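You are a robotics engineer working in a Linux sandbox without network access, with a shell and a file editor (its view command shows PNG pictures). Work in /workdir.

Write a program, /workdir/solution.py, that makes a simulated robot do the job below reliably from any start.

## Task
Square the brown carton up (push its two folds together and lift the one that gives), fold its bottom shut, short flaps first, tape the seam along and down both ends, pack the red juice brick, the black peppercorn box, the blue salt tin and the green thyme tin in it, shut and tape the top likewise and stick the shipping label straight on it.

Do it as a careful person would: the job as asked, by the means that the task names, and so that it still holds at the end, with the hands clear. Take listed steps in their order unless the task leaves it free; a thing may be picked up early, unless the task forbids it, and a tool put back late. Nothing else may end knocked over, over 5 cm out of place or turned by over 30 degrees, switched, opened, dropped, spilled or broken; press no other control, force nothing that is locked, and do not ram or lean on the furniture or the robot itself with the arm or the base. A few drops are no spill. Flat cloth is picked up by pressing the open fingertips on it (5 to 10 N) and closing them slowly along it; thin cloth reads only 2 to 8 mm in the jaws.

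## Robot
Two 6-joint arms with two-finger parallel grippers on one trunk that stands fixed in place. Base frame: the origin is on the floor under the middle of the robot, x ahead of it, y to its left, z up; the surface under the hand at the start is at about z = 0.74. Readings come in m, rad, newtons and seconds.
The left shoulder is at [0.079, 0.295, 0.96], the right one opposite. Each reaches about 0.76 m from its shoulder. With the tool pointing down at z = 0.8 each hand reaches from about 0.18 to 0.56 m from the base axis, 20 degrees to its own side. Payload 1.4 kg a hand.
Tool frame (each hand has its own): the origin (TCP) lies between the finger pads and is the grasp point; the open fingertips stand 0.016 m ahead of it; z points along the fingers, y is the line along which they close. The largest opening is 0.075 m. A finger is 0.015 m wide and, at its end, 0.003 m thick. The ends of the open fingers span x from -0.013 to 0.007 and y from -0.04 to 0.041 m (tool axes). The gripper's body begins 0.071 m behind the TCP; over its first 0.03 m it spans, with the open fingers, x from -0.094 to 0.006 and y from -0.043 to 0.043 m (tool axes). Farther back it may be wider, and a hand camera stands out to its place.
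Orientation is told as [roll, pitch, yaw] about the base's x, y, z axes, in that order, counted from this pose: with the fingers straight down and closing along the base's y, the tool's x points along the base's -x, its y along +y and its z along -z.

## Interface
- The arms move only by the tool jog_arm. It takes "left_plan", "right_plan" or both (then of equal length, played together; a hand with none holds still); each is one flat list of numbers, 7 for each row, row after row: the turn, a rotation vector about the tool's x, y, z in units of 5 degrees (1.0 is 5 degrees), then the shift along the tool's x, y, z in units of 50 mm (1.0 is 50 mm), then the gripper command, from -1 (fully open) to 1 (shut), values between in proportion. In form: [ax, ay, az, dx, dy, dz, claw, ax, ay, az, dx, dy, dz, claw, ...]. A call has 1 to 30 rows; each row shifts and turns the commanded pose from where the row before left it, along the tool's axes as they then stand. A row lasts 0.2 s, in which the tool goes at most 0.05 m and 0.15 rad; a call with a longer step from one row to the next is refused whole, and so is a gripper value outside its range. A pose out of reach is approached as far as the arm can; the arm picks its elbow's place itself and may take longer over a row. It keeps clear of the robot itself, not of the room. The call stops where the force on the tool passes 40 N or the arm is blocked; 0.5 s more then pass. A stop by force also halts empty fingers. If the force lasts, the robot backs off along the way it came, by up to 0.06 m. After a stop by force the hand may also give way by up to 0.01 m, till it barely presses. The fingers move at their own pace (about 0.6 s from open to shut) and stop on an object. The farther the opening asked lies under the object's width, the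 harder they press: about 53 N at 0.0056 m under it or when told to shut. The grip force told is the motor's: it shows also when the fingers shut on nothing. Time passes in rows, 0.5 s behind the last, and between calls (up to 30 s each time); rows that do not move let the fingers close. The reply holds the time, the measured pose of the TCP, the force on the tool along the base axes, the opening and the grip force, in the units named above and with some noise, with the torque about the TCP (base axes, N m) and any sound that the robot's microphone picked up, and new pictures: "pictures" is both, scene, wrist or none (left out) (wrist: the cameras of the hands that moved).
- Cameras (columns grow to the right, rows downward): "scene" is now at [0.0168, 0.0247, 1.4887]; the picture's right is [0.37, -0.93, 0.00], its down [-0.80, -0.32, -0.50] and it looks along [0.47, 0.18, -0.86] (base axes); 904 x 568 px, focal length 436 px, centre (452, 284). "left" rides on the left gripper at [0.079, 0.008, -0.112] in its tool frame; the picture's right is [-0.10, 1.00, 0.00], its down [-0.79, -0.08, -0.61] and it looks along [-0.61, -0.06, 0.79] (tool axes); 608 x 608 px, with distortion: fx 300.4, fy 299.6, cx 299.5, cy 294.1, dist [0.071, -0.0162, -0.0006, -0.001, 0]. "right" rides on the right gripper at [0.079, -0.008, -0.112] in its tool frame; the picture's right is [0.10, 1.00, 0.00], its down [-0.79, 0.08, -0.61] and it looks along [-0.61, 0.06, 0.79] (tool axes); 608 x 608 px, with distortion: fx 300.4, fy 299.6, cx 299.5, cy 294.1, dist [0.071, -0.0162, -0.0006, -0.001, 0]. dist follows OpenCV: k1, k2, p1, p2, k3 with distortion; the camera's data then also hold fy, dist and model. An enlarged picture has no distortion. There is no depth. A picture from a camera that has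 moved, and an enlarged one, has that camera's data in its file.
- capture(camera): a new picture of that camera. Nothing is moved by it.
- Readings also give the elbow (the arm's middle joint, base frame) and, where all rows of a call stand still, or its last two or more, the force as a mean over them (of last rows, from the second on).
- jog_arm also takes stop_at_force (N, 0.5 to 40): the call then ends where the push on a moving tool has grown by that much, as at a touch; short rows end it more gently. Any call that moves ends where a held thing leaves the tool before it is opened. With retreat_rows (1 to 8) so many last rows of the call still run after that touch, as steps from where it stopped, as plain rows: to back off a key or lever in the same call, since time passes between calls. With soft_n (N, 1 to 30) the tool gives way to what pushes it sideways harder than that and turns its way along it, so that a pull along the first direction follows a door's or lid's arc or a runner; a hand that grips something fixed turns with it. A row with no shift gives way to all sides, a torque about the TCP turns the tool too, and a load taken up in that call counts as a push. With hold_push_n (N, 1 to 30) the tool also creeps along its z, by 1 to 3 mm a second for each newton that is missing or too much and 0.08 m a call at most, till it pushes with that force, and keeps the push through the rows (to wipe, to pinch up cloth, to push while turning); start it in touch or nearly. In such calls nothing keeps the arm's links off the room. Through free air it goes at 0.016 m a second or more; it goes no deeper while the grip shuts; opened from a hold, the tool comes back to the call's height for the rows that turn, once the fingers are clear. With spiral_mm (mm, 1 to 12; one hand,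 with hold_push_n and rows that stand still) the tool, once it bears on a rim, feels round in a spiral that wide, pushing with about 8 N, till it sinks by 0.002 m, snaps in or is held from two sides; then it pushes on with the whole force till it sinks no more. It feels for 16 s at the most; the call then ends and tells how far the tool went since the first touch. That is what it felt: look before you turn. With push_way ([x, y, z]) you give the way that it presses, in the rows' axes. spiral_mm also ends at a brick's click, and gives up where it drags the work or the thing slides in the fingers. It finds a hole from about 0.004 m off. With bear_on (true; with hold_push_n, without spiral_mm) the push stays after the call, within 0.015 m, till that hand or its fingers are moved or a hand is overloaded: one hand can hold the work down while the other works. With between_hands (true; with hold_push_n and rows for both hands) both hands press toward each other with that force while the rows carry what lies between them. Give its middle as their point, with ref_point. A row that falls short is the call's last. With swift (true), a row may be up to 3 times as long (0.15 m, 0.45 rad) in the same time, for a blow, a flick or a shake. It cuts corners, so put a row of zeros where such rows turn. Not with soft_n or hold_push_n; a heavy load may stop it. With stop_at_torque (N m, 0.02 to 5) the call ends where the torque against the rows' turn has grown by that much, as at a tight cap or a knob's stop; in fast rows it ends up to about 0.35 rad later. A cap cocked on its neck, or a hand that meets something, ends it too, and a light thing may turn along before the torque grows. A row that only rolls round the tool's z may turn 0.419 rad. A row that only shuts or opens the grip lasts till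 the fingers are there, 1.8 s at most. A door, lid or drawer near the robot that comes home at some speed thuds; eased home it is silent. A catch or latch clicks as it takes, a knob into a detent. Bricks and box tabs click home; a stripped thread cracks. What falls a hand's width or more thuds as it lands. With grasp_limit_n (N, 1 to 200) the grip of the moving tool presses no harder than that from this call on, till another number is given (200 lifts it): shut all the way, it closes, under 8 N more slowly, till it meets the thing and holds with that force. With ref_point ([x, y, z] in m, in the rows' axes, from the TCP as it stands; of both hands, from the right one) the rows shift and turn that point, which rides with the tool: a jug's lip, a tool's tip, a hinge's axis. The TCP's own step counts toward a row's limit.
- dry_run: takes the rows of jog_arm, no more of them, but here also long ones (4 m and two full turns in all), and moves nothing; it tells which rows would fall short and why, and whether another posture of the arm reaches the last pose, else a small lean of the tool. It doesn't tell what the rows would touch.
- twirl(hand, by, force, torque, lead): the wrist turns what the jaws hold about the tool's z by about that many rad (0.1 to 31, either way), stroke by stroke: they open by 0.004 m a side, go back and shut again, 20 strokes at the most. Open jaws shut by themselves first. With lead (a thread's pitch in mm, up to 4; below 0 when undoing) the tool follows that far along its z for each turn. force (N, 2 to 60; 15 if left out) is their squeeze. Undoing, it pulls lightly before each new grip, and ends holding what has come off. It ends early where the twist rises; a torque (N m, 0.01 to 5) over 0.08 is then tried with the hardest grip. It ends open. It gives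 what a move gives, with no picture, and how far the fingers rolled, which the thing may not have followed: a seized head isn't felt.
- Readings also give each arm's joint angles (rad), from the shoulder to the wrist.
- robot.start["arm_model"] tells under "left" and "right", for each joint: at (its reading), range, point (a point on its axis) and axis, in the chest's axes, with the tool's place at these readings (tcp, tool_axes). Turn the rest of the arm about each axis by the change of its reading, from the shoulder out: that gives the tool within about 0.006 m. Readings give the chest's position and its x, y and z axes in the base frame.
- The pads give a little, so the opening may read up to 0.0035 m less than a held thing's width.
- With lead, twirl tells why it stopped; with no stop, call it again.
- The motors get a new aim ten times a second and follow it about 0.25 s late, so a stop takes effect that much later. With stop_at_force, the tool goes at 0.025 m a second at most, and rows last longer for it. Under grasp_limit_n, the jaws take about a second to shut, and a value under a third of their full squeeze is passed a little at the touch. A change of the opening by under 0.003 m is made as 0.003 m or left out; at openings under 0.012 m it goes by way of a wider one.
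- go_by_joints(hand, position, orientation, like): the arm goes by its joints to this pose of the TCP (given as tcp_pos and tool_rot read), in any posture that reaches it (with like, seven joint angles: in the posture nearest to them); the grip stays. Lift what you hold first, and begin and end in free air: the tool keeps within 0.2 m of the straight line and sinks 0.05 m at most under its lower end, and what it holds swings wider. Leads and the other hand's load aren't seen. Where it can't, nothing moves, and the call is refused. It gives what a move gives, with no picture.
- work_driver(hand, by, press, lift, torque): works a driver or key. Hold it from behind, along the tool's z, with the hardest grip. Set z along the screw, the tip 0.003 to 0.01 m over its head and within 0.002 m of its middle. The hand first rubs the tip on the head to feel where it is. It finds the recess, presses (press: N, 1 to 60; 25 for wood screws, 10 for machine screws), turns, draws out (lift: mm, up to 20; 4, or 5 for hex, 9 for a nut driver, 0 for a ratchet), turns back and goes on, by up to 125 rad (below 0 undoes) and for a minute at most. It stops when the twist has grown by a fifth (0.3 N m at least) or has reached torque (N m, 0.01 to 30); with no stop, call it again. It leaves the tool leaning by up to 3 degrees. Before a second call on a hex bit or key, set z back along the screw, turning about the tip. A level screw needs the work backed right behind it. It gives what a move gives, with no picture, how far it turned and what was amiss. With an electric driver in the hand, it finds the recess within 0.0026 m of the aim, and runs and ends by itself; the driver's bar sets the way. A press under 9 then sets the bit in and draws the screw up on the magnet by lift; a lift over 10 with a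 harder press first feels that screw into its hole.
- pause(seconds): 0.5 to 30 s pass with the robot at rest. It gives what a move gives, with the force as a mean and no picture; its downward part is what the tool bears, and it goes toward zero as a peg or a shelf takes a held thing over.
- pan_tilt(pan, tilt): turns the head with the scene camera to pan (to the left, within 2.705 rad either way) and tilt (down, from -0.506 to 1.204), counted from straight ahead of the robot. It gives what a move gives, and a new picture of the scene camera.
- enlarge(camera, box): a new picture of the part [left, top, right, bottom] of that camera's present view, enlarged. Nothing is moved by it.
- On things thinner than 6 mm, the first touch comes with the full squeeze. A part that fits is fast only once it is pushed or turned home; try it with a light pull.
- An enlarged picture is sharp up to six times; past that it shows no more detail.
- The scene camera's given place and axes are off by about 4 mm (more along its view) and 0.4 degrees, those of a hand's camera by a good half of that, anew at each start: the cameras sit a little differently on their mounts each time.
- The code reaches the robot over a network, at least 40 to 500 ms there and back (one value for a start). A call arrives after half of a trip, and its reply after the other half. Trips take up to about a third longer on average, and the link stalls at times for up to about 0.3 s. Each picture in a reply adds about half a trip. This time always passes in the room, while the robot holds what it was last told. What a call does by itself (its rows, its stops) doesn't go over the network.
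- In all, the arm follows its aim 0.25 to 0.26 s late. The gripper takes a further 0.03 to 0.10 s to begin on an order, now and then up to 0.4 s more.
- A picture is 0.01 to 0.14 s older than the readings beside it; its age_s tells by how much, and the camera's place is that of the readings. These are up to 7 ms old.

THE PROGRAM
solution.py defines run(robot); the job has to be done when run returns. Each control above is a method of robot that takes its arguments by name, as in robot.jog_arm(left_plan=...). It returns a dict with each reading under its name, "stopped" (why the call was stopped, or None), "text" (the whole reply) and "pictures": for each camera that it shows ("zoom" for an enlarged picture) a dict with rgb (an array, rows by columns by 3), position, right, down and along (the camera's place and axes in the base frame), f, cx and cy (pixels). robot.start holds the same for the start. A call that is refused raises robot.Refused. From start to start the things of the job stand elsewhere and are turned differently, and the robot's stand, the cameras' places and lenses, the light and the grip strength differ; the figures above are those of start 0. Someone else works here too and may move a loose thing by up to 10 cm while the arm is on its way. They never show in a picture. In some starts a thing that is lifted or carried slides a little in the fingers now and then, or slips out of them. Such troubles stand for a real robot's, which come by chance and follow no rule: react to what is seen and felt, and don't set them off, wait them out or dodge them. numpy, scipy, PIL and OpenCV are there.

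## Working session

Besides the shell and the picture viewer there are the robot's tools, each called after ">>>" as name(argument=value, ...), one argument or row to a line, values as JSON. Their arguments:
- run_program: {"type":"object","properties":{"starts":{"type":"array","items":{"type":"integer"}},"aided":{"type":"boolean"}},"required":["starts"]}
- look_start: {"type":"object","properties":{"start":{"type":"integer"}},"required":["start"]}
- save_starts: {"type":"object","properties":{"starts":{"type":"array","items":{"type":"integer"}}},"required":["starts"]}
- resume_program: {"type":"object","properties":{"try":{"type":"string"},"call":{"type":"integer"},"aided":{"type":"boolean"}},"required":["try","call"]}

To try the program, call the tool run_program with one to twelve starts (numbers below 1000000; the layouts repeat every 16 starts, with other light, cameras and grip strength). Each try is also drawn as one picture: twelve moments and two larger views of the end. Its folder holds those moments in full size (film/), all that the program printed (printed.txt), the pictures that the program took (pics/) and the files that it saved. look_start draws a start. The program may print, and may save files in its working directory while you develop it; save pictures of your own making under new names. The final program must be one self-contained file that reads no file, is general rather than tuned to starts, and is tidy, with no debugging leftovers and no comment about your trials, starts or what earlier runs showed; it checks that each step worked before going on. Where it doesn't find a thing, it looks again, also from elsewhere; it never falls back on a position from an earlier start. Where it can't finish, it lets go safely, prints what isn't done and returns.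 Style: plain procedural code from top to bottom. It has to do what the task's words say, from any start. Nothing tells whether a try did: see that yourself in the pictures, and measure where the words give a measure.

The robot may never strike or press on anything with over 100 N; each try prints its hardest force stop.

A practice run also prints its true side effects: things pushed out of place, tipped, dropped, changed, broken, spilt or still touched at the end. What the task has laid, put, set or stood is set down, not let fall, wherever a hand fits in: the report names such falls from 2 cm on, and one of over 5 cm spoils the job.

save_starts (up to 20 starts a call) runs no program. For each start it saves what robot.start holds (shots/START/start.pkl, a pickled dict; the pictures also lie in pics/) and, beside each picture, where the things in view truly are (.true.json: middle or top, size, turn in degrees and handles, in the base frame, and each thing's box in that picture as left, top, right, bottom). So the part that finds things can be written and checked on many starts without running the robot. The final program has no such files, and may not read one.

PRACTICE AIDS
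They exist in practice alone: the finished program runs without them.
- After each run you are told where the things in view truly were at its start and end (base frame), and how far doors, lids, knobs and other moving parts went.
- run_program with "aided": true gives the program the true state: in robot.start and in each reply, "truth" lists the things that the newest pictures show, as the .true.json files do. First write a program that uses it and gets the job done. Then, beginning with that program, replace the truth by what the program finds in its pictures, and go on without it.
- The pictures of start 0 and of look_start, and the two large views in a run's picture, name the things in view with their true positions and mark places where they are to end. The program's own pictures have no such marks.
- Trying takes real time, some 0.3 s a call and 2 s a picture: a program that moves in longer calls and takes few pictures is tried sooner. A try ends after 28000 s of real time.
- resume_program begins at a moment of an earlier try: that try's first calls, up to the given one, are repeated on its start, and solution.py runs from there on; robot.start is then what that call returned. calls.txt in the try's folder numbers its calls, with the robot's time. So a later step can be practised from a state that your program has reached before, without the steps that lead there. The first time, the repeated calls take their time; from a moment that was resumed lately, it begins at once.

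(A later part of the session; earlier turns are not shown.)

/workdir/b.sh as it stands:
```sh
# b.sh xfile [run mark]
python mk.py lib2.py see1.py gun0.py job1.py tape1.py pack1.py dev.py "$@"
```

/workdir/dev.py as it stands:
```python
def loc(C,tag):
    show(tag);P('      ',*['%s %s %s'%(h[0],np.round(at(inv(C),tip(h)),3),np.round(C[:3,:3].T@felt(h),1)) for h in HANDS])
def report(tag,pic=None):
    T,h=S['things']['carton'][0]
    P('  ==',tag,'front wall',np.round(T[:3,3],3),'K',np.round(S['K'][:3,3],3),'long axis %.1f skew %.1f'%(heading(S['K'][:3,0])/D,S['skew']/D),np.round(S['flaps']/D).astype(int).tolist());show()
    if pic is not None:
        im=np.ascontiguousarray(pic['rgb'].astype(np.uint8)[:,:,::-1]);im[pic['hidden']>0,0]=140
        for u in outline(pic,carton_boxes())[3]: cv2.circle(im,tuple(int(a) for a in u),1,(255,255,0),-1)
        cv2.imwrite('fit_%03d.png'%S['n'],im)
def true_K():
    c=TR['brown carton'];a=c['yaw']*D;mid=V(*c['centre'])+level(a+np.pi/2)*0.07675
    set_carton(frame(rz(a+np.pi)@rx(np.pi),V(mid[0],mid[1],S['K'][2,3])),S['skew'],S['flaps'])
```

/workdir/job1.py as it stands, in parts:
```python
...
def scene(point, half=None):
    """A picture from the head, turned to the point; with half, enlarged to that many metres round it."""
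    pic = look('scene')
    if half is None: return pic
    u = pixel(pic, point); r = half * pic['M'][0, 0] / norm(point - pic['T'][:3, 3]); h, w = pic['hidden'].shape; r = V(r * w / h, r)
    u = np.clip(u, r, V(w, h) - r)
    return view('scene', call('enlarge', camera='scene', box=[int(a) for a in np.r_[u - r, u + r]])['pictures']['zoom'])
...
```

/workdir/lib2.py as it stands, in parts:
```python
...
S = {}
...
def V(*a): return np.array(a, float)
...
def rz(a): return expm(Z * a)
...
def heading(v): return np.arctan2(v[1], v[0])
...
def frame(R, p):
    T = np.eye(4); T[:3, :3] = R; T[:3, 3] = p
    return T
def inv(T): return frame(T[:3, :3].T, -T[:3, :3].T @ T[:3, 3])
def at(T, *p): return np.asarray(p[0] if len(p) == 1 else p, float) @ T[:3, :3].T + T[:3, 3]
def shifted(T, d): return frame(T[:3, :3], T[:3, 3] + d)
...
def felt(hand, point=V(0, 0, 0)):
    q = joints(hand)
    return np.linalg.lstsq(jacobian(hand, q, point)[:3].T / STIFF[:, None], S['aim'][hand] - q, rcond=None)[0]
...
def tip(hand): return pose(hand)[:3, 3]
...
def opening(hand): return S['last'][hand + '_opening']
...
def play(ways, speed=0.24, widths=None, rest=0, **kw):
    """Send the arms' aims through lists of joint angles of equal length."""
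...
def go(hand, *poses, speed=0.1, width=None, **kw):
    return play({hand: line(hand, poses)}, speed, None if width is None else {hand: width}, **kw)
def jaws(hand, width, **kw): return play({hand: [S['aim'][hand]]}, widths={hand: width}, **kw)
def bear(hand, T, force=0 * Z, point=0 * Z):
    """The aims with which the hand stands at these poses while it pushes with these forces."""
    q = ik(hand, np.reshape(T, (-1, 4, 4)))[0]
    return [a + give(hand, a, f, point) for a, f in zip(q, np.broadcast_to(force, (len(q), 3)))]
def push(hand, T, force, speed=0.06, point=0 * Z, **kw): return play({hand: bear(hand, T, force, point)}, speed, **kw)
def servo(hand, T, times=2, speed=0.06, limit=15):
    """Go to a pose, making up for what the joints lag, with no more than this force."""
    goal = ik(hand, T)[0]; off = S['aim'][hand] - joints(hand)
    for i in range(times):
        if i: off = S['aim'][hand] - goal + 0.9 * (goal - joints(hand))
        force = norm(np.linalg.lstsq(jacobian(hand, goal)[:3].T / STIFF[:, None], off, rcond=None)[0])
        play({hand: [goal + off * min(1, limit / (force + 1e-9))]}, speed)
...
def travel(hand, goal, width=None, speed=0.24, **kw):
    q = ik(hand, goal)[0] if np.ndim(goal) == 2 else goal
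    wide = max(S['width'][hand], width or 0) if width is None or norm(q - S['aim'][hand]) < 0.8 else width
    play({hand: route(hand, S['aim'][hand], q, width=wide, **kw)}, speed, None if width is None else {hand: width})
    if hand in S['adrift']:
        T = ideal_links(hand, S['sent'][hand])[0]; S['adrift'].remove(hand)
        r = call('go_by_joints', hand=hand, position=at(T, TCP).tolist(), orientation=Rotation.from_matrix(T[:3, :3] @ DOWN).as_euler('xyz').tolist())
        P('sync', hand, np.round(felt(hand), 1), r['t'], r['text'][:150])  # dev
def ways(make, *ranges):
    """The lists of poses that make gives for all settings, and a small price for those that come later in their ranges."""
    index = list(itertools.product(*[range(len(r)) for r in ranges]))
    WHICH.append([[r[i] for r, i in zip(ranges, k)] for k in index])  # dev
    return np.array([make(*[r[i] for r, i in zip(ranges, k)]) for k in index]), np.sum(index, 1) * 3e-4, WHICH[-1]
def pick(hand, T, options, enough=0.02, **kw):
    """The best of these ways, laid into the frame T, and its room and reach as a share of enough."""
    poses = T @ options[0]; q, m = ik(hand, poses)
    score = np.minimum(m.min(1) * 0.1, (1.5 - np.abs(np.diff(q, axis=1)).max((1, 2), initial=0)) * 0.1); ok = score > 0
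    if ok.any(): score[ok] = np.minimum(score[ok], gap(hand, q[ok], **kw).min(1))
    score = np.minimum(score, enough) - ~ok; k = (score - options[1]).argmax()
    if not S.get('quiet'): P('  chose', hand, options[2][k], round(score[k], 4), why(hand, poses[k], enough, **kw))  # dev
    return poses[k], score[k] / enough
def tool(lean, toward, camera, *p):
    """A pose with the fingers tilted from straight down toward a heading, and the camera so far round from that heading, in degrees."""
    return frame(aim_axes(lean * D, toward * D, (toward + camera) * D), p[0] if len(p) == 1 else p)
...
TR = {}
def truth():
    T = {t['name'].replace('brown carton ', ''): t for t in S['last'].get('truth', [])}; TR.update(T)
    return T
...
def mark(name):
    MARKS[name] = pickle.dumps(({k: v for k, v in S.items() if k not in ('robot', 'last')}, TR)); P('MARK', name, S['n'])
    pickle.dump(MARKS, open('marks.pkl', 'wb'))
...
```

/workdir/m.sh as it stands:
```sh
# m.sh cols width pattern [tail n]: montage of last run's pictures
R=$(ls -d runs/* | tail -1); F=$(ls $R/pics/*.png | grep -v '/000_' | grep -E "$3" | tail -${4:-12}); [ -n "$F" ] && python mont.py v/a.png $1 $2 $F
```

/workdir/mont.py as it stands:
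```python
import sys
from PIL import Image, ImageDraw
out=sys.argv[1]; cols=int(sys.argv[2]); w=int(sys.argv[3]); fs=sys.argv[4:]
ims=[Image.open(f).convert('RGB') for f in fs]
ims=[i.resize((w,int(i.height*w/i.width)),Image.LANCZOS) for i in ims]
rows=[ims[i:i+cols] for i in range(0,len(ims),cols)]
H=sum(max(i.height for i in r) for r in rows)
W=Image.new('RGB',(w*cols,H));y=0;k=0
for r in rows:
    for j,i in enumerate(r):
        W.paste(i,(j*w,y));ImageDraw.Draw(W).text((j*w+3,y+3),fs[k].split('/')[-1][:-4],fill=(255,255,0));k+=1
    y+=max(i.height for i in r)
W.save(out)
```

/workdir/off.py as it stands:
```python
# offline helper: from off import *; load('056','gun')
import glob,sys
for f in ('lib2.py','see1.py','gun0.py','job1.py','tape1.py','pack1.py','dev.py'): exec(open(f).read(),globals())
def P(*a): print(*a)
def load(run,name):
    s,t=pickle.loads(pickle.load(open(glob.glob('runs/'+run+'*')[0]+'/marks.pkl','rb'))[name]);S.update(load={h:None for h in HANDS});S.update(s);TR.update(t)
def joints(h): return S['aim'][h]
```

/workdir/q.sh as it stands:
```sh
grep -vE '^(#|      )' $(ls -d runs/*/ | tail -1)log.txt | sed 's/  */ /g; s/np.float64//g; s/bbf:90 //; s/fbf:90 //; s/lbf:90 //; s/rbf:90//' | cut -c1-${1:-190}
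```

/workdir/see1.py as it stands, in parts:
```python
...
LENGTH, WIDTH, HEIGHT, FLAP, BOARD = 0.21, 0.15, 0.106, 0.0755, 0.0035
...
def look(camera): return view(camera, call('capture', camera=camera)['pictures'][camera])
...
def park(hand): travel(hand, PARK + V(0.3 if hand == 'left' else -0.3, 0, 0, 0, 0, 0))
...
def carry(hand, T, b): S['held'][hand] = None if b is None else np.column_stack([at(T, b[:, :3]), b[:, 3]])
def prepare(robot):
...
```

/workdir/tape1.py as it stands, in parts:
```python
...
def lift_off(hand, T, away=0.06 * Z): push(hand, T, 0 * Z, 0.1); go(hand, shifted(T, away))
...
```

View /workdir/v/a.png

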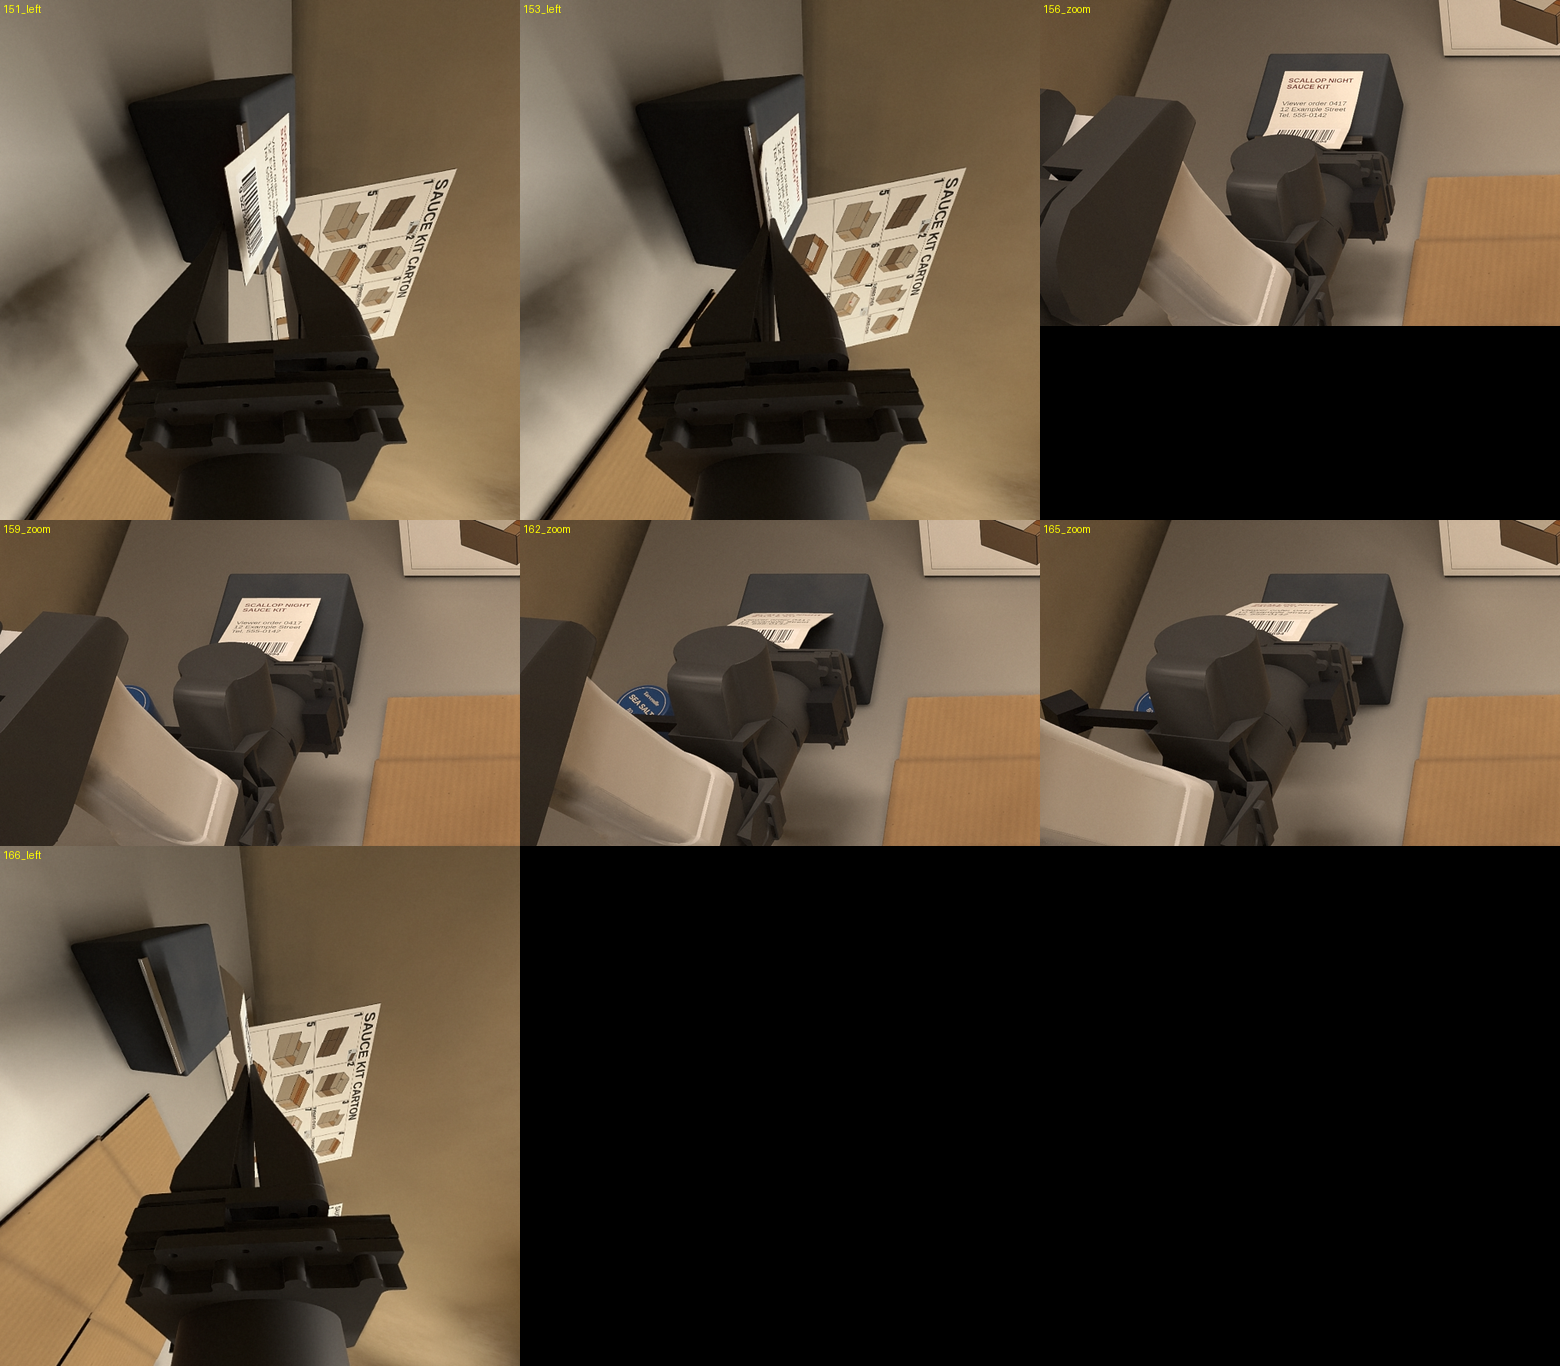

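```bash
cd /workdir; ls runs/002*/pics runs/003*/pics | head -60; cat x6.py | tail -14
```

```text
runs/002_start5/pics:
000_left.json
000_left.png
000_right.json
000_right.png
000_scene.json
000_scene.png

runs/003_start5/pics:
000_left.json
000_left.png
000_right.json
000_right.png
000_scene.json
000_scene.png
003_scene.json
003_scene.png
004_zoom.json
004_zoom.png
005_zoom.json
005_zoom.png
006_zoom.json
006_zoom.png
007_zoom.json
007_zoom.png
009_right.json
009_right.png
011_left.json
011_left.png
012_scene.json
012_scene.png
        r=r0+way[0]*t
        servo('right',H(r+0.03*Z,b));go('right',H(r-0.005*Z,b),speed=0.04)
        for s in way: push('right',H(r0+s*t,b),-F*Z,point=pt);gun(s)
        call('pause',seconds=2)
        push('right',H(r0+s*t,b),0*Z,point=pt);go('right',H(r0+s*t+0.05*Z,b));zoom('scene',r0+0.1*t,90)
    travel('right',H(V(0.45,-0.25,0.85),20),speed=0.15)
    L=true_frame('shipping label');e=at(L,0,-0.057,0);h=heading(L[:3,1])
    mk=lambda l,c:[frame(aim_axes(l*D,h,h+c*D),e+level(h)*s) for s in (-0.03,0.016)]
    a=choose('left',mk,(60,70,80),(90,-90),width=0.03,touch=['label feeder'],cost=lambda l,c:-l*1e-5)
    A,B=mk(*a);travel('left',A,0.03);servo('left',A);go('left',B,speed=0.05);servo('left',B);lab('at');look('left')
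    jaws('left',0);lab('shut');look('left')
    for d in (V(0,0,0.01),V(-0.005,0,0.03),V(-0.02,0,0.06),V(-0.05,0,0.1)):
        go('left',shifted(B,d),speed=0.05);zoom('scene',e,70);lab(d)
    look('left');mark('label')
```

View /workdir/runs/003_start5/pics/004_zoom.png

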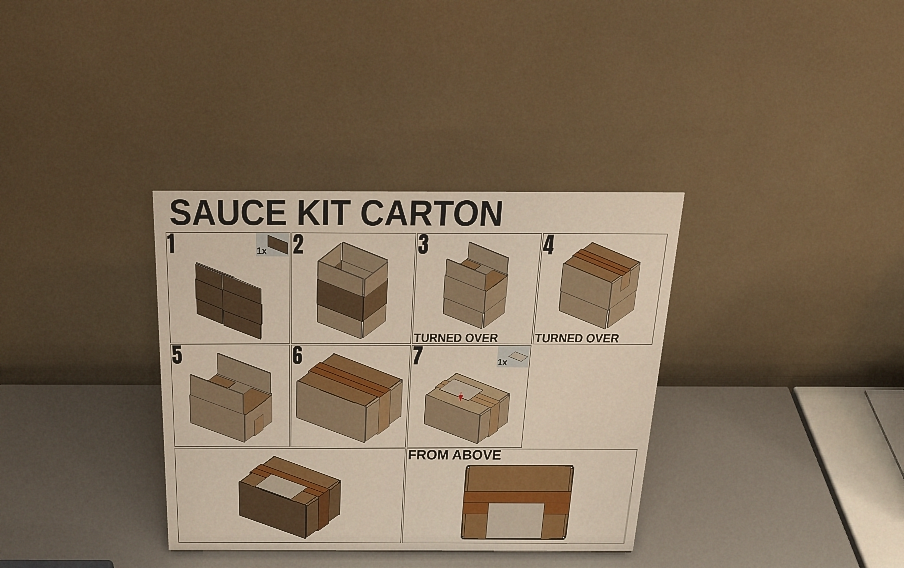

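```bash
cd /workdir; cat > label1.py <<'EOF'
# ---- the label
LABEL = V(0.114, 0.076)
def label_grip(lean, camera, x=0.0, z=0.0):
    """A pose in the label's frame with the jaws on its near end."""
    return tool(lean, 0, camera, 0.016 - LABEL[0] / 2 + x, 0, z)
def label_spot(K):
    """The frame that the label is to have on the front top flap."""
    return frame(rz(heading(np.sign(K[0, 0]) * K[:3, 0])), at(K, 0, -0.032, HEIGHT / 2 + BOARD))
def label_ways(K):
    free = LABEL[0] - 0.016
    for camera in (90, -90):
        take = pick('left', S['label'], ways(lambda lean: [label_grip(lean, camera, *p) for p in ((-0.045, 0), (0, 0), (-0.005, 0.03), (-0.03, 0.09))], (70, 65, 60)), 0.01, width=0.03, touch=['feeder'])
        lay = pick('left', label_spot(K), ways(lambda lean: [label_grip(lean, camera, free - np.sqrt(free ** 2 - min(z, 0.05) ** 2), z) for z in (0.075, 0.05, 0.035, 0.02, 0.006)] + [label_grip(lean, camera, -0.04, 0.015)], (62, 56, 50)), 0.006, width=0, touch=['carton'])
        yield min(take[1], lay[1]), take[0], lay[0]
def stick_label():
    K = S['K']; T = label_spot(K); rating, (near, grip, *lift), (above, *lay, off) = max(label_ways(K), key=lambda w: w[0])
    travel('left', near, 0.03); servo('left', near); go('left', grip, speed=0.05); servo('left', grip); jaws('left', 0); lab('shut')
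    go('left', *lift, speed=0.06); lab('lifted'); carry('left', np.eye(4), np.array([(x, 0, z, 0.03) for x in (-0.015, 0.015) for z in (0.04, 0.07)]))
    travel('left', above, speed=0.15); carry('left', None, None); servo('left', above); lab('above'); scene(T[:3, 3], 0.15); look('left')
    for G in lay: go('left', G, speed=0.04); lab('lay')
    servo('left', lay[-1]); lab('laid'); scene(T[:3, 3], 0.15); look('left'); S['lay'] = lay[-1], off; mark('laid')
def press_label():
    K = S['K']; T = label_spot(K); lay, off = S['lay']
    options = ways(lambda lean, toward, camera: [tool(lean, toward, camera, 0.035, 0, z) for z in (0.04, 0)], (15, 8), range(0, 360, 30), range(0, 360, 30))
    (above, hold), rating = pick('right', T, options, 0.015, width=0.03, touch=['carton'])
    travel('right', above, 0.03); servo('right', shifted(hold, 0.012 * Z)); push('right', hold, -6 * Z); lab('held')
    play({'left': bear('left', shifted(lay, 0.004 * Z))}, widths={'left': 0.014}); lab('open'); look('left'); go('left', off, speed=0.04); lab('off'); look('left')
    park('left'); lift_off('right', hold); park('right'); lab('free'); scene(T[:3, 3], 0.15); mark('loose')
def lab(tag):  # dev
    T = label_spot(S['K']); t = truth().get('shipping label')
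    P('   label', tag, t and (np.round(at(inv(T), t['centre']), 3), round(t['yaw'] + 90 - heading(T[:3, 0]) / D), t['tilt'], t.get('z_range', t.get('z'))), 'tip', np.round(at(inv(T), tip('left')), 3), np.round(felt('left'), 1), opening('left'), t if tag == 'shut' else '')
EOF
sed -i 's/pack1.py dev.py/pack1.py label1.py dev.py/' b.sh; sed -i "s/'pack1.py','dev.py'/'pack1.py','label1.py','dev.py'/" off.py
cat > x17.py <<'EOF'
def run(robot):
    st=prepare(robot)
    if st=='taped2':
        t=TR['shipping label'];S['label']=frame(rz((t['yaw']+90)*D),t['centre']);S['things']['feeder']=S['things'].pop('label feeder')
        stick_label();st='laid'
    if st=='laid':
        press_label()
EOF
cat > t10.py <<'EOF'
from off import *
load('077','taped2')
print(TR['shipping label'],S['things'].keys())
t=TR['shipping label'];S['label']=frame(rz((t['yaw']+90)*D),t['centre']);S['things']['feeder']=S['things'].pop('label feeder')
for r,a,b in label_ways(S['K']): print(r)
EOF
python t10.py; sh b.sh x17.py 077 taped2
```

```text
{'name': 'shipping label', 'centre': [0.65, 0.3, 0.815], 'size': [0.076, 0.114, 0.0], 'yaw': -90.0, 'tilt': 0, 'foot_top_z': [0.814, 0.816]} dict_keys(['table', 'plate', 'mast', 'green chives pot', 'purple shallot pot', 'blue thyme pot', 'label feeder', 'walls', 'leaflet', 'carton', 'label', 'gun'])
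  chose left [70] 0.0058 {'label': ((0.006), 1)}
  chose left [62] 0.006 {}
0.5788211578971887
  chose left [70] 0.0058 {'label': ((0.006), 1)}
  chose left [62] 0.006 {}
0.5788211511470341
runs/077_start6 call 618
```

```bash
cd /workdir; sed -i "s/t.get('z_range', t.get('z'))/t['foot_top_z']/; s/, t if tag == 'shut' else '')/)/" label1.py; sed -i "s/S\['things'\]\['feeder'\]=S\['things'\].pop('label feeder')/S['things']['feeder']=S['things'].pop('label feeder');del S['things']['label']/" x17.py; sh b.sh x17.py 077 taped2
```

```text
runs/077_start6 call 618
```

>>> resume_program(
  try="077_start6",
  call=618,
  aided=true,
)

```text
start 6: the program ran to its end; ended at 1047 s after 37 calls; force stops 0; side effects: none; picture: runs/078_start6/film.png
truly, at the start (base frame, m): brown carton middle [0.505, 0.1, 0.742], turned -90.0 degrees; red juice brick middle [0.398, 0.269, 0.758], turned 2.0 degrees; brown carton inside top [0.458, 0.1, 0.818], turned -90.0 degrees; black peppercorn box middle [0.41, 0.37, 0.755], turned 0.0 degrees; blue salt tin middle [0.594, 0.443, 0.76], turned -133.0 degrees; green thyme tin middle [0.488, 0.39, 0.759], turned -179.0 degrees; shipping label middle [0.65, 0.3, 0.815], turned -90.0 degrees; brown carton back bottom flap middle [0.414, -0.05, 0.751], turned to 0.0 degrees (shut 90.0, open 0.0); brown carton front bottom flap middle [0.414, 0.1, 0.742], turned to 0.0 degrees (shut 90.0, open 0.0); brown carton left bottom flap middle [0.418, 0.13, 0.748], turned to 0.0 degrees (shut 90.0, open 0.0); brown carton right bottom flap middle [0.418, -0.08, 0.744], turned to -0.0 degrees (shut 90.0, open 0.0); brown carton back wall middle [0.505, -0.05, 0.751], turned to 178.0 degrees (shut 90.0, open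 0.0); brown carton left wall middle [0.505, 0.13, 0.748], turned to 2.0 degrees (shut 90.0, open 0.0); brown carton back top flap middle [0.596, -0.05, 0.751], turned to 0.0 degrees (shut 90.0, open 0.0); brown carton left top flap middle [0.592, 0.13, 0.748], turned to 0.0 degrees (shut 90.0, open 0.0); brown carton front top flap middle [0.596, 0.1, 0.742], turned to 0.0 degrees (shut 90.0, open 0.0)
truly, at the end (base frame, m): brown carton middle [0.439, 0.086, 0.795], turned -21.0 degrees; red juice brick middle [0.383, 0.056, 0.765], turned -31.0 degrees; shipping label middle [0.426, 0.043, 0.85], turned -111.0 degrees; purple shallot pot middle [0.4, -0.47, 0.76], turned 90.0 degrees; green chives pot middle [0.4, -0.545, 0.76], turned 90.0 degrees; blue thyme pot middle [0.475, -0.47, 0.76], turned 90.0 degrees
truly, parts that move: brown carton back bottom flap turns from 90 (shut) to 0 (open) degrees: 0 at the start, 0 to 90.1 on the way, 90 at the end; brown carton front bottom flap turns from 90 (shut) to 0 (open) degrees: 0 at the start, 0 to 90.1 on the way, 90 at the end; brown carton left bottom flap turns from 90 (shut) to 0 (open) degrees: 0 at the start, 0 to 89.8 on the way, 89.7 at the end; brown carton right bottom flap turns from 90 (shut) to 0 (open) degrees: -0 at the start, -0 to 89.7 on the way, 89.7 at the end; brown carton back wall turns from 90 (shut) to 0 (open) degrees: 178 at the start, 92.6 to 178 on the way, 92.6 at the end; brown carton left wall turns from 90 (shut) to 0 (open) degrees: 2 at the start, 2 to 87.4 on the way, 87.4 at the end; brown carton back top flap turns from 90 (shut) to 0 (open) degrees: 0 at the start, -0.6 to 90.3 on the way, 90.2 at the end; brown carton left top flap turns from 90 (shut) to 0 (open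) degrees: 0 at the start, -54.4 to 104.6 on the way, 89.9 at the end
```

```bash
cd /workdir; sh q.sh 200; sh m.sh 3 520 'zoom|left' 9
```

```text
 chose left [70] 0.01 {}
 chose left [62] 0.006 {}
 chose left [70] 0.01 {}
 chose left [62] 0.006 {}
 label shut (array([ 0.115, 0.321, -0.03 ]), 21, 1, [0.815, 0.828]) tip [ 0.078 0.308 -0.032] [ 3.7 0.5 -2. ] 0.0004
 label lifted (array([0.079, 0.31 , 0.028]), 21, 34, [0.851, 0.909]) tip [0.049 0.298 0.049] [-6.4 -1.1 2. ] 0.0004
 label above (array([0. , 0.001, 0.045]), 0, 41, [0.862, 0.933]) tip [-0.03 0.001 0.072] [-4.5 1.3 2. ] 0.0004
 label lay (array([ 0.006, -0.001, 0.03 ]), 0, 37, [0.849, 0.914]) tip [-0.026 0.001 0.054] [ 1. -0.5 -0.4] 0.0004
 label lay (array([0.005, 0.002, 0.022]), 0, 26, [0.849, 0.898]) tip [-0.032 0.001 0.038] [-1.7 0.3 1.1] 0.0004
 label lay (array([ 0.003, -0. , 0.014]), 0, 17, [0.849, 0.883]) tip [-0.037 -0. 0.023] [-0.6 0.3 0.7] 0.0004
 label lay (array([0.002, 0. , 0.007]), 0, 1, [0.849, 0.869]) tip [-0.039 0. 0.009] [-0.8 0.4 0.7] 0.0004
 label laid (array([0.002, 0. , 0.007]), 0, 2, [0.849, 0.868]) tip [-0.04 0. 0.008] [-2.9 1.3 1.1] 0.0004
MARK laid 641
 chose right [15, 0, 150] 0.015 {}
 label held (array([0.001, 0. , 0.007]), 0, 0, [0.849, 0.868]) tip [-0.041 0. 0.007] [-2.3 1.1 0.8] 0.0004
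 label open (array([-0.001, 0. , 0.002]), 0, 0, [0.849, 0.859]) tip [-0.041 0.002 0.005] [-2.8 0.3 1.3] 0.0141
 label off (array([-0.001, 0. , -0.002]), 0, 0, [0.849, 0.851]) tip [-0.078 -0.001 0.015] [-4.9 1.5 2.5] 0.0141
 label free (array([-0.001, 0. , -0.002]), 0, 0, [0.85, 0.851]) tip [-0.228 0.282 0.299] [-0.6 -0.5 0.6] 0.0141
MARK loose 655
```

View /workdir/v/a.png

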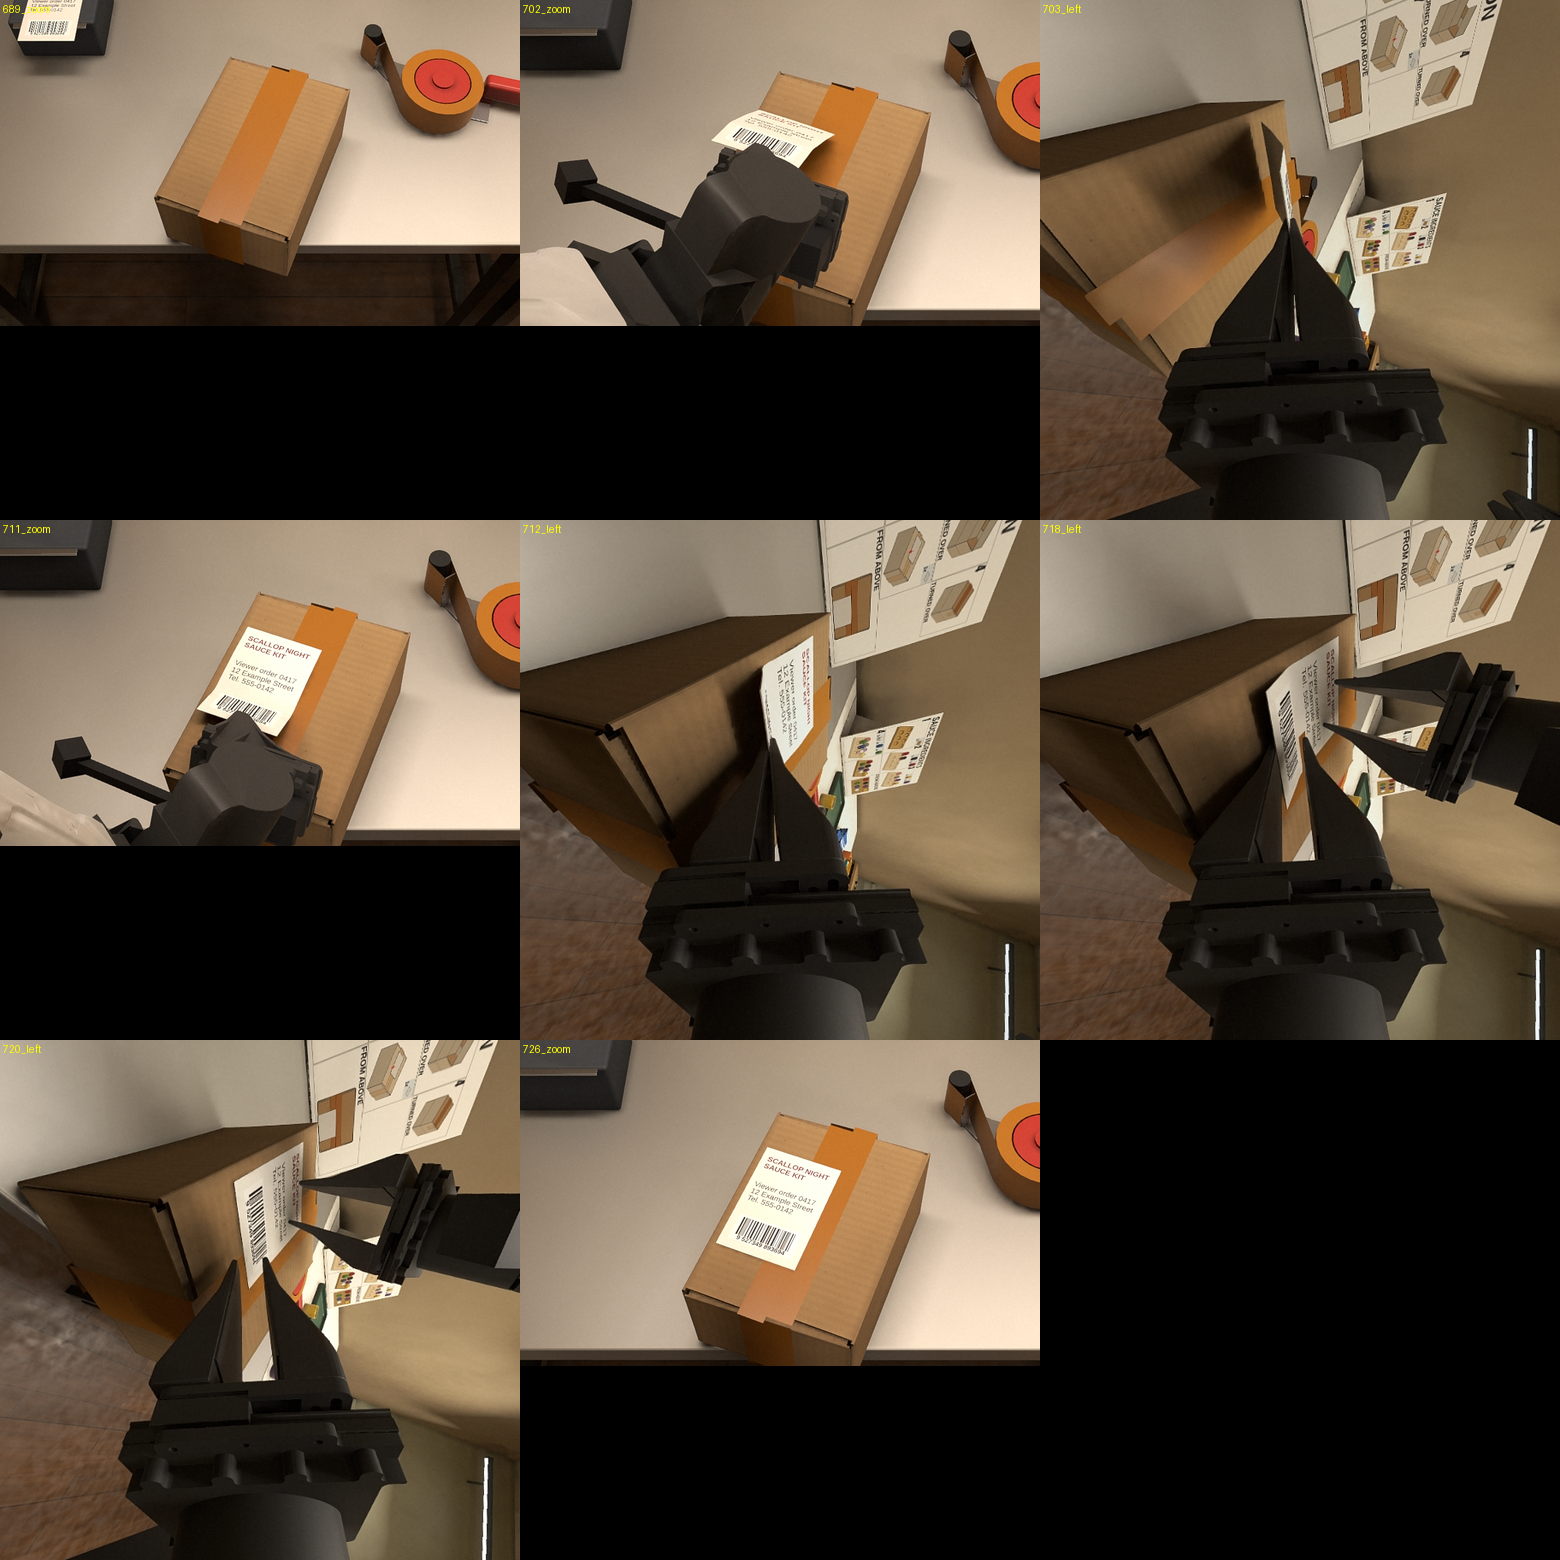

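```bash
cd /workdir; python mont.py v/a.png 4 480 $(for i in $(seq 0 15); do echo shots/$i/pics/000_scene.png; done); python - <<'EOF'
import json,pickle,glob
for i in range(16):
    T={}
    for f in glob.glob(f'shots/{i}/pics/*.true.json'):
        d=json.load(open(f))
        for t in (d if isinstance(d,list) else d.get('things',d)): T[t['name']]=t
    s=pickle.load(open(f'shots/{i}/start.pkl','rb'))
    print(i,'pan',s.get('head pan, tilt'),' '.join('%s(%.2f,%.2f,%d)'%(n.split()[-1] if n!='brown carton' else 'CARTON',*t['centre'][:2],t['yaw']) for n,t in T.items() if 'centre' in t and not n.startswith('brown carton ')))
EOF
```

```text
0 pan [0.375, 1.044] CARTON(0.45,-0.03,-124) brick(0.37,0.17,-97) box(0.49,0.37,29) tin(0.38,0.34,135) tin(0.45,0.18,-50) label(0.59,0.21,-95)
1 pan [0.517, 1.059] CARTON(0.41,0.04,-105) brick(0.35,0.39,56) box(0.45,0.23,-18) tin(0.54,0.40,-25) tin(0.34,0.26,39) label(0.56,0.25,-96) feeder(0.58,0.24,-96)
2 pan [-0.23, 1.051] CARTON(0.37,-0.24,-166) brick(0.42,-0.03,-65) box(0.58,-0.09,-54) tin(0.50,-0.12,34) tin(0.65,-0.04,104) label(0.63,-0.22,-128) feeder(0.65,-0.23,-128)
3 pan [0.284, 1.056] CARTON(0.39,-0.03,7) brick(0.42,0.22,29) box(0.31,0.23,-145) tin(0.49,0.33,-139) tin(0.34,0.32,-91) label(0.54,0.19,-89) gun(0.46,-0.28,5)
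4 pan [0.26, 1.147] CARTON(0.46,0.06,-111) brick(0.34,0.39,155) box(0.41,0.31,179) tin(0.52,0.23,-92) tin(0.54,0.37,81) label(0.62,0.23,-108) feeder(0.64,0.22,-108)
5 pan [0.304, 1.063] CARTON(0.35,0.00,-90) brick(0.27,0.16,-179) box(0.41,0.28,103) tin(0.41,0.14,12) tin(0.26,0.37,-17) label(0.50,0.20,-90) feeder(0.53,0.20,-90)
6 pan [0.248, 0.956] CARTON(0.51,0.10,-90) brick(0.40,0.27,2) box(0.41,0.37,0) tin(0.59,0.44,-133) tin(0.49,0.39,-179) label(0.65,0.30,-90)
7 pan [0.136, 1.112] CARTON(0.39,-0.01,-87) brick(0.31,0.32,68) box(0.52,0.30,74) tin(0.32,0.20,167) tin(0.19,0.18,-144) label(0.55,0.15,-92) feeder(0.57,0.15,-92)
8 pan [-0.122, 1.124] CARTON(0.25,-0.18,-135) brick(0.41,-0.09,83) box(0.42,0.15,-49) tin(0.53,-0.02,35) tin(0.37,-0.00,-91) label(0.49,-0.14,-135) feeder(0.51,-0.16,-135)
9 pan [-0.192, 1.119] CARTON(0.25,-0.18,-135) brick(0.53,0.06,-106) box(0.28,0.01,167) tin(0.41,0.17,38) tin(0.43,-0.23,127) label(0.49,-0.14,-135) feeder(0.51,-0.16,-135) leaflet(0.46,-0.53,-135)
10 pan [0.429, 1.096] CARTON(0.35,0.00,-90) brick(0.31,0.17,97) box(0.47,0.32,13) tin(0.26,0.27,-166) tin(0.36,0.31,158) label(0.50,0.20,-90) feeder(0.53,0.20,-90)
11 pan [0.382, 1.007] CARTON(0.41,0.05,-90) brick(0.50,0.36,-11) box(0.27,0.38,103) tin(0.41,0.21,-22) tin(0.33,0.24,-35) label(0.55,0.25,-90) feeder(0.58,0.25,-90)
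12 pan [0.311, 1.026] brick(0.30,0.22,-56) box(0.30,0.35,-86) tin(0.45,0.22,30) tin(0.40,0.38,-115) label(0.53,0.36,-115) feeder(0.55,0.35,-115) gun(0.43,-0.30,12)
13 pan [0.318, 1.054] CARTON(0.39,-0.04,-73) brick(0.34,0.26,-95) box(0.45,0.25,-175) tin(0.38,0.17,11) tin(0.44,0.33,-46) label(0.55,0.20,-100) feeder(0.58,0.19,-100)
14 pan [-0.054, 0.824] CARTON(0.51,0.00,-91) brick(0.38,0.32,0) box(0.57,0.32,-3) tin(0.45,0.17,-84) tin(0.56,0.22,-60) label(0.65,0.18,-87) feeder(0.68,0.18,-87)
15 pan [0.344, 0.974] CARTON(0.52,0.04,-93) brick(0.35,0.28,82) box(0.46,0.31,103) tin(0.43,0.21,-78) tin(0.44,0.40,178) label(0.58,0.31,-73) feeder(0.60,0.32,-73) gun(0.48,-0.29,12)
```

View /workdir/v/a.png

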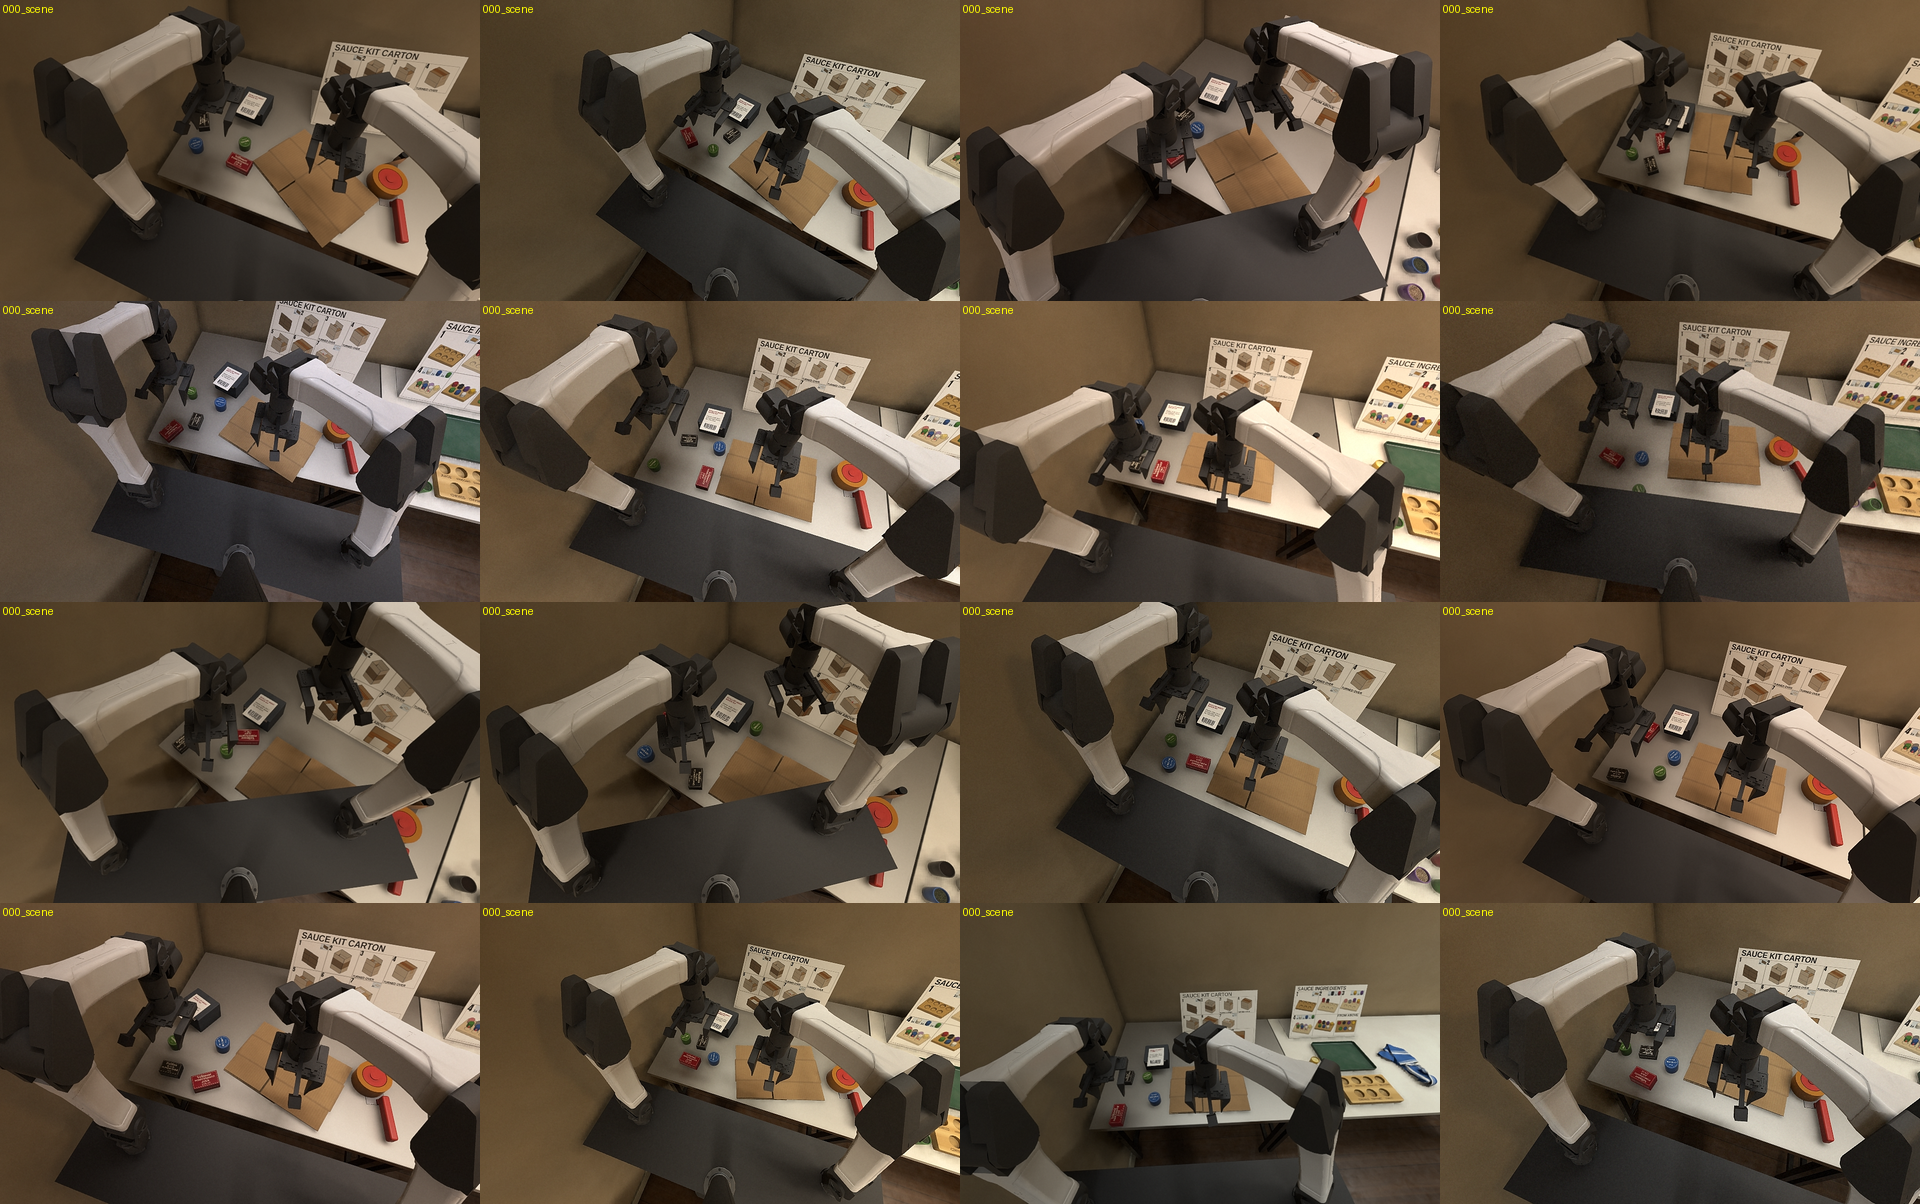

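```bash
cd /workdir; cat tab.py; python - <<'EOF'
import pickle,glob,numpy as np
for i in range(12):
    T=pickle.load(open(f'runs/007_start{i}/truth.pkl','rb'))
    if isinstance(T,list): T={t['name']:t for t in T}
    if i==0: print({k:(v.get('size')) for k,v in T.items() if not k.startswith('brown carton ')})
    print(i,' '.join('%s(%.3f,%.3f,%d)'%(n,*t['centre'][:2],t['yaw']) for n,t in T.items() if 'centre' in t and any(k in n for k in ('leaflet','gun','shallot','feeder','table'))))
EOF
ls runs/007_start0/pics; cat x1.py | head -40
```

```text
import json,pickle,sys,numpy as np
for s in map(int,sys.argv[1:]):
    T={}
    for c in ['scene','left','right']:
        for t in json.load(open(f'shots/{s}/pics/000_{c}.true.json'))['things']:
            T[t['name']]=t
    d=pickle.load(open(f'shots/{s}/start.pkl','rb'))
    print('==',s,'chest',d['chest position'],d['head pan, tilt'],'L',d['left_tcp_pos'],'R',d['right_tcp_pos'],'f',d['pictures']['scene']['f'])
    for n,t in T.items():
        if 'size' in t: print('   %-22s'%n,t.get('centre',t.get('top')),t['size'],t['yaw'],t.get('tilt'))
000_left.json
000_left.png
000_right.json
000_right.png
000_scene.json
000_scene.png
001_left.json
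001_left.png
001_right.json
001_right.png
002_scene.json
002_scene.png
003_scene.json
003_scene.png
004_scene.json
004_scene.png
def view(hand, eye, target, zmin=0.82):
    best=None
    for yaw in np.arange(-180,180,10)*D:
      for pit in np.arange(-90,50,10)*D:
        for rol in np.arange(-60,61,15)*D:
            R=rz(yaw)@ry(pit)@rx(rol)@DOWN_AXES
            p=eye-R@CAM[hand]
            if p[2]<zmin: continue
            t=R.T@unit(target-eye)
            c=t@unit(V(-0.2,0,1))
            if c<0.95: continue
            q,m=ik(hand,p,R)
            sc=min(m,0.3)+c*3
            if m>0.05 and (best is None or sc>best[0]): best=(sc,p,R)
    return best
def zoom(hand,X,half):
    r=call('capture',camera=hand);pic=r['pictures'][hand]
    u=project(pic,X);u=np.clip(u,half,607-half)
    call('enlarge',camera=hand,box=[int(u[0]-half),int(u[1]-half),int(u[0]+half),int(u[1]+half)])
def run(robot):
    begin(robot)
    T=V(0.535,-0.335,0.78)
    for eye in [V(0.535,-0.335,0.95),V(0.50,-0.19,0.90),V(0.52,-0.47,0.92),V(0.42,-0.36,0.99)]:
        b=view('right',eye,T if eye[2]<0.98 else V(0.42,-0.37,0.78))
        if not b: P('none',eye);continue
        swing('right',V(0.35,-0.3,0.97),rotm([0,0,0]))
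        swing('right',b[1],b[2])
        zoom('right',T,80)
    swing('right',V(0.35,-0.3,0.97),rotm([0,0,0]))
    swing('right',V(0.36,-0.08,0.9),rotm([0,0,0]))
    b=view('left',V(0.36,0.2,0.95),V(0.38,-0.08,0.95),0.85)
    swing('left',b[1],b[2])
    zoom('left',V(0.38,-0.08,0.96),130)
    swing('right',V(0.36,-0.08,0.9),rotm([0,0,1.57]))
    zoom('left',V(0.38,-0.08,0.96),130)
    grip('right',0,hold=3)
    zoom('left',V(0.38,-0.08,0.96),130)Traceback (most recent call last):
  File "<stdin>", line 4, in <module>
TypeError: list indices must be integers or slices, not str
```

```bash
cd /workdir; python - <<'EOF'
import pickle,glob,numpy as np
for i in range(12):
    L=pickle.load(open(f'runs/007_start{i}/truth.pkl','rb'))
    T={t['name']:t for l in L for t in (l if isinstance(l,list) else [l])}
    if i==0: print({k:(v.get('size')) for k,v in T.items() if not k.startswith('brown carton ')})
    print(i,' '.join('%s(%.3f,%.3f,%d)'%(n,*t['centre'][:2],t['yaw']) for n,t in T.items() if 'centre' in t and any(k in n for k in ('leaflet','gun','shallot','feeder','table'))))
EOF
python mont.py v/a.png 3 620 runs/007_start{0,3,5,7,2,8,9}/pics/003_scene.png runs/007_start{2,8}/pics/004_scene.png
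```

```text
{'red juice brick': [0.085, 0.048, 0.036], 'black peppercorn box': [0.068, 0.044, 0.03], 'blue salt tin': [0.052, 0.052, 0.04], 'green thyme tin': [0.046, 0.046, 0.038], 'shipping label': [0.076, 0.114, 0.0], 'red tape gun': [0.307, 0.125, 0.058]}
0 red tape gun(0.445,-0.329,10)
1 red tape gun(0.418,-0.327,10)
2 
3 red tape gun(0.455,-0.279,5)
4 red tape gun(0.481,-0.293,13) purple shallot pot(0.350,-0.520,90)
5 red tape gun(0.404,-0.381,10) label feeder(0.526,0.200,-90)
6 purple shallot pot(0.400,-0.470,90)
7 red tape gun(0.391,-0.364,25)
8 leaflet(0.455,-0.533,-135) label feeder(0.513,-0.160,-135)
9 leaflet(0.455,-0.533,-135) label feeder(0.513,-0.160,-135)
10 red tape gun(0.404,-0.381,10) label feeder(0.526,0.200,-90)
11 red tape gun(0.454,-0.331,10)
```

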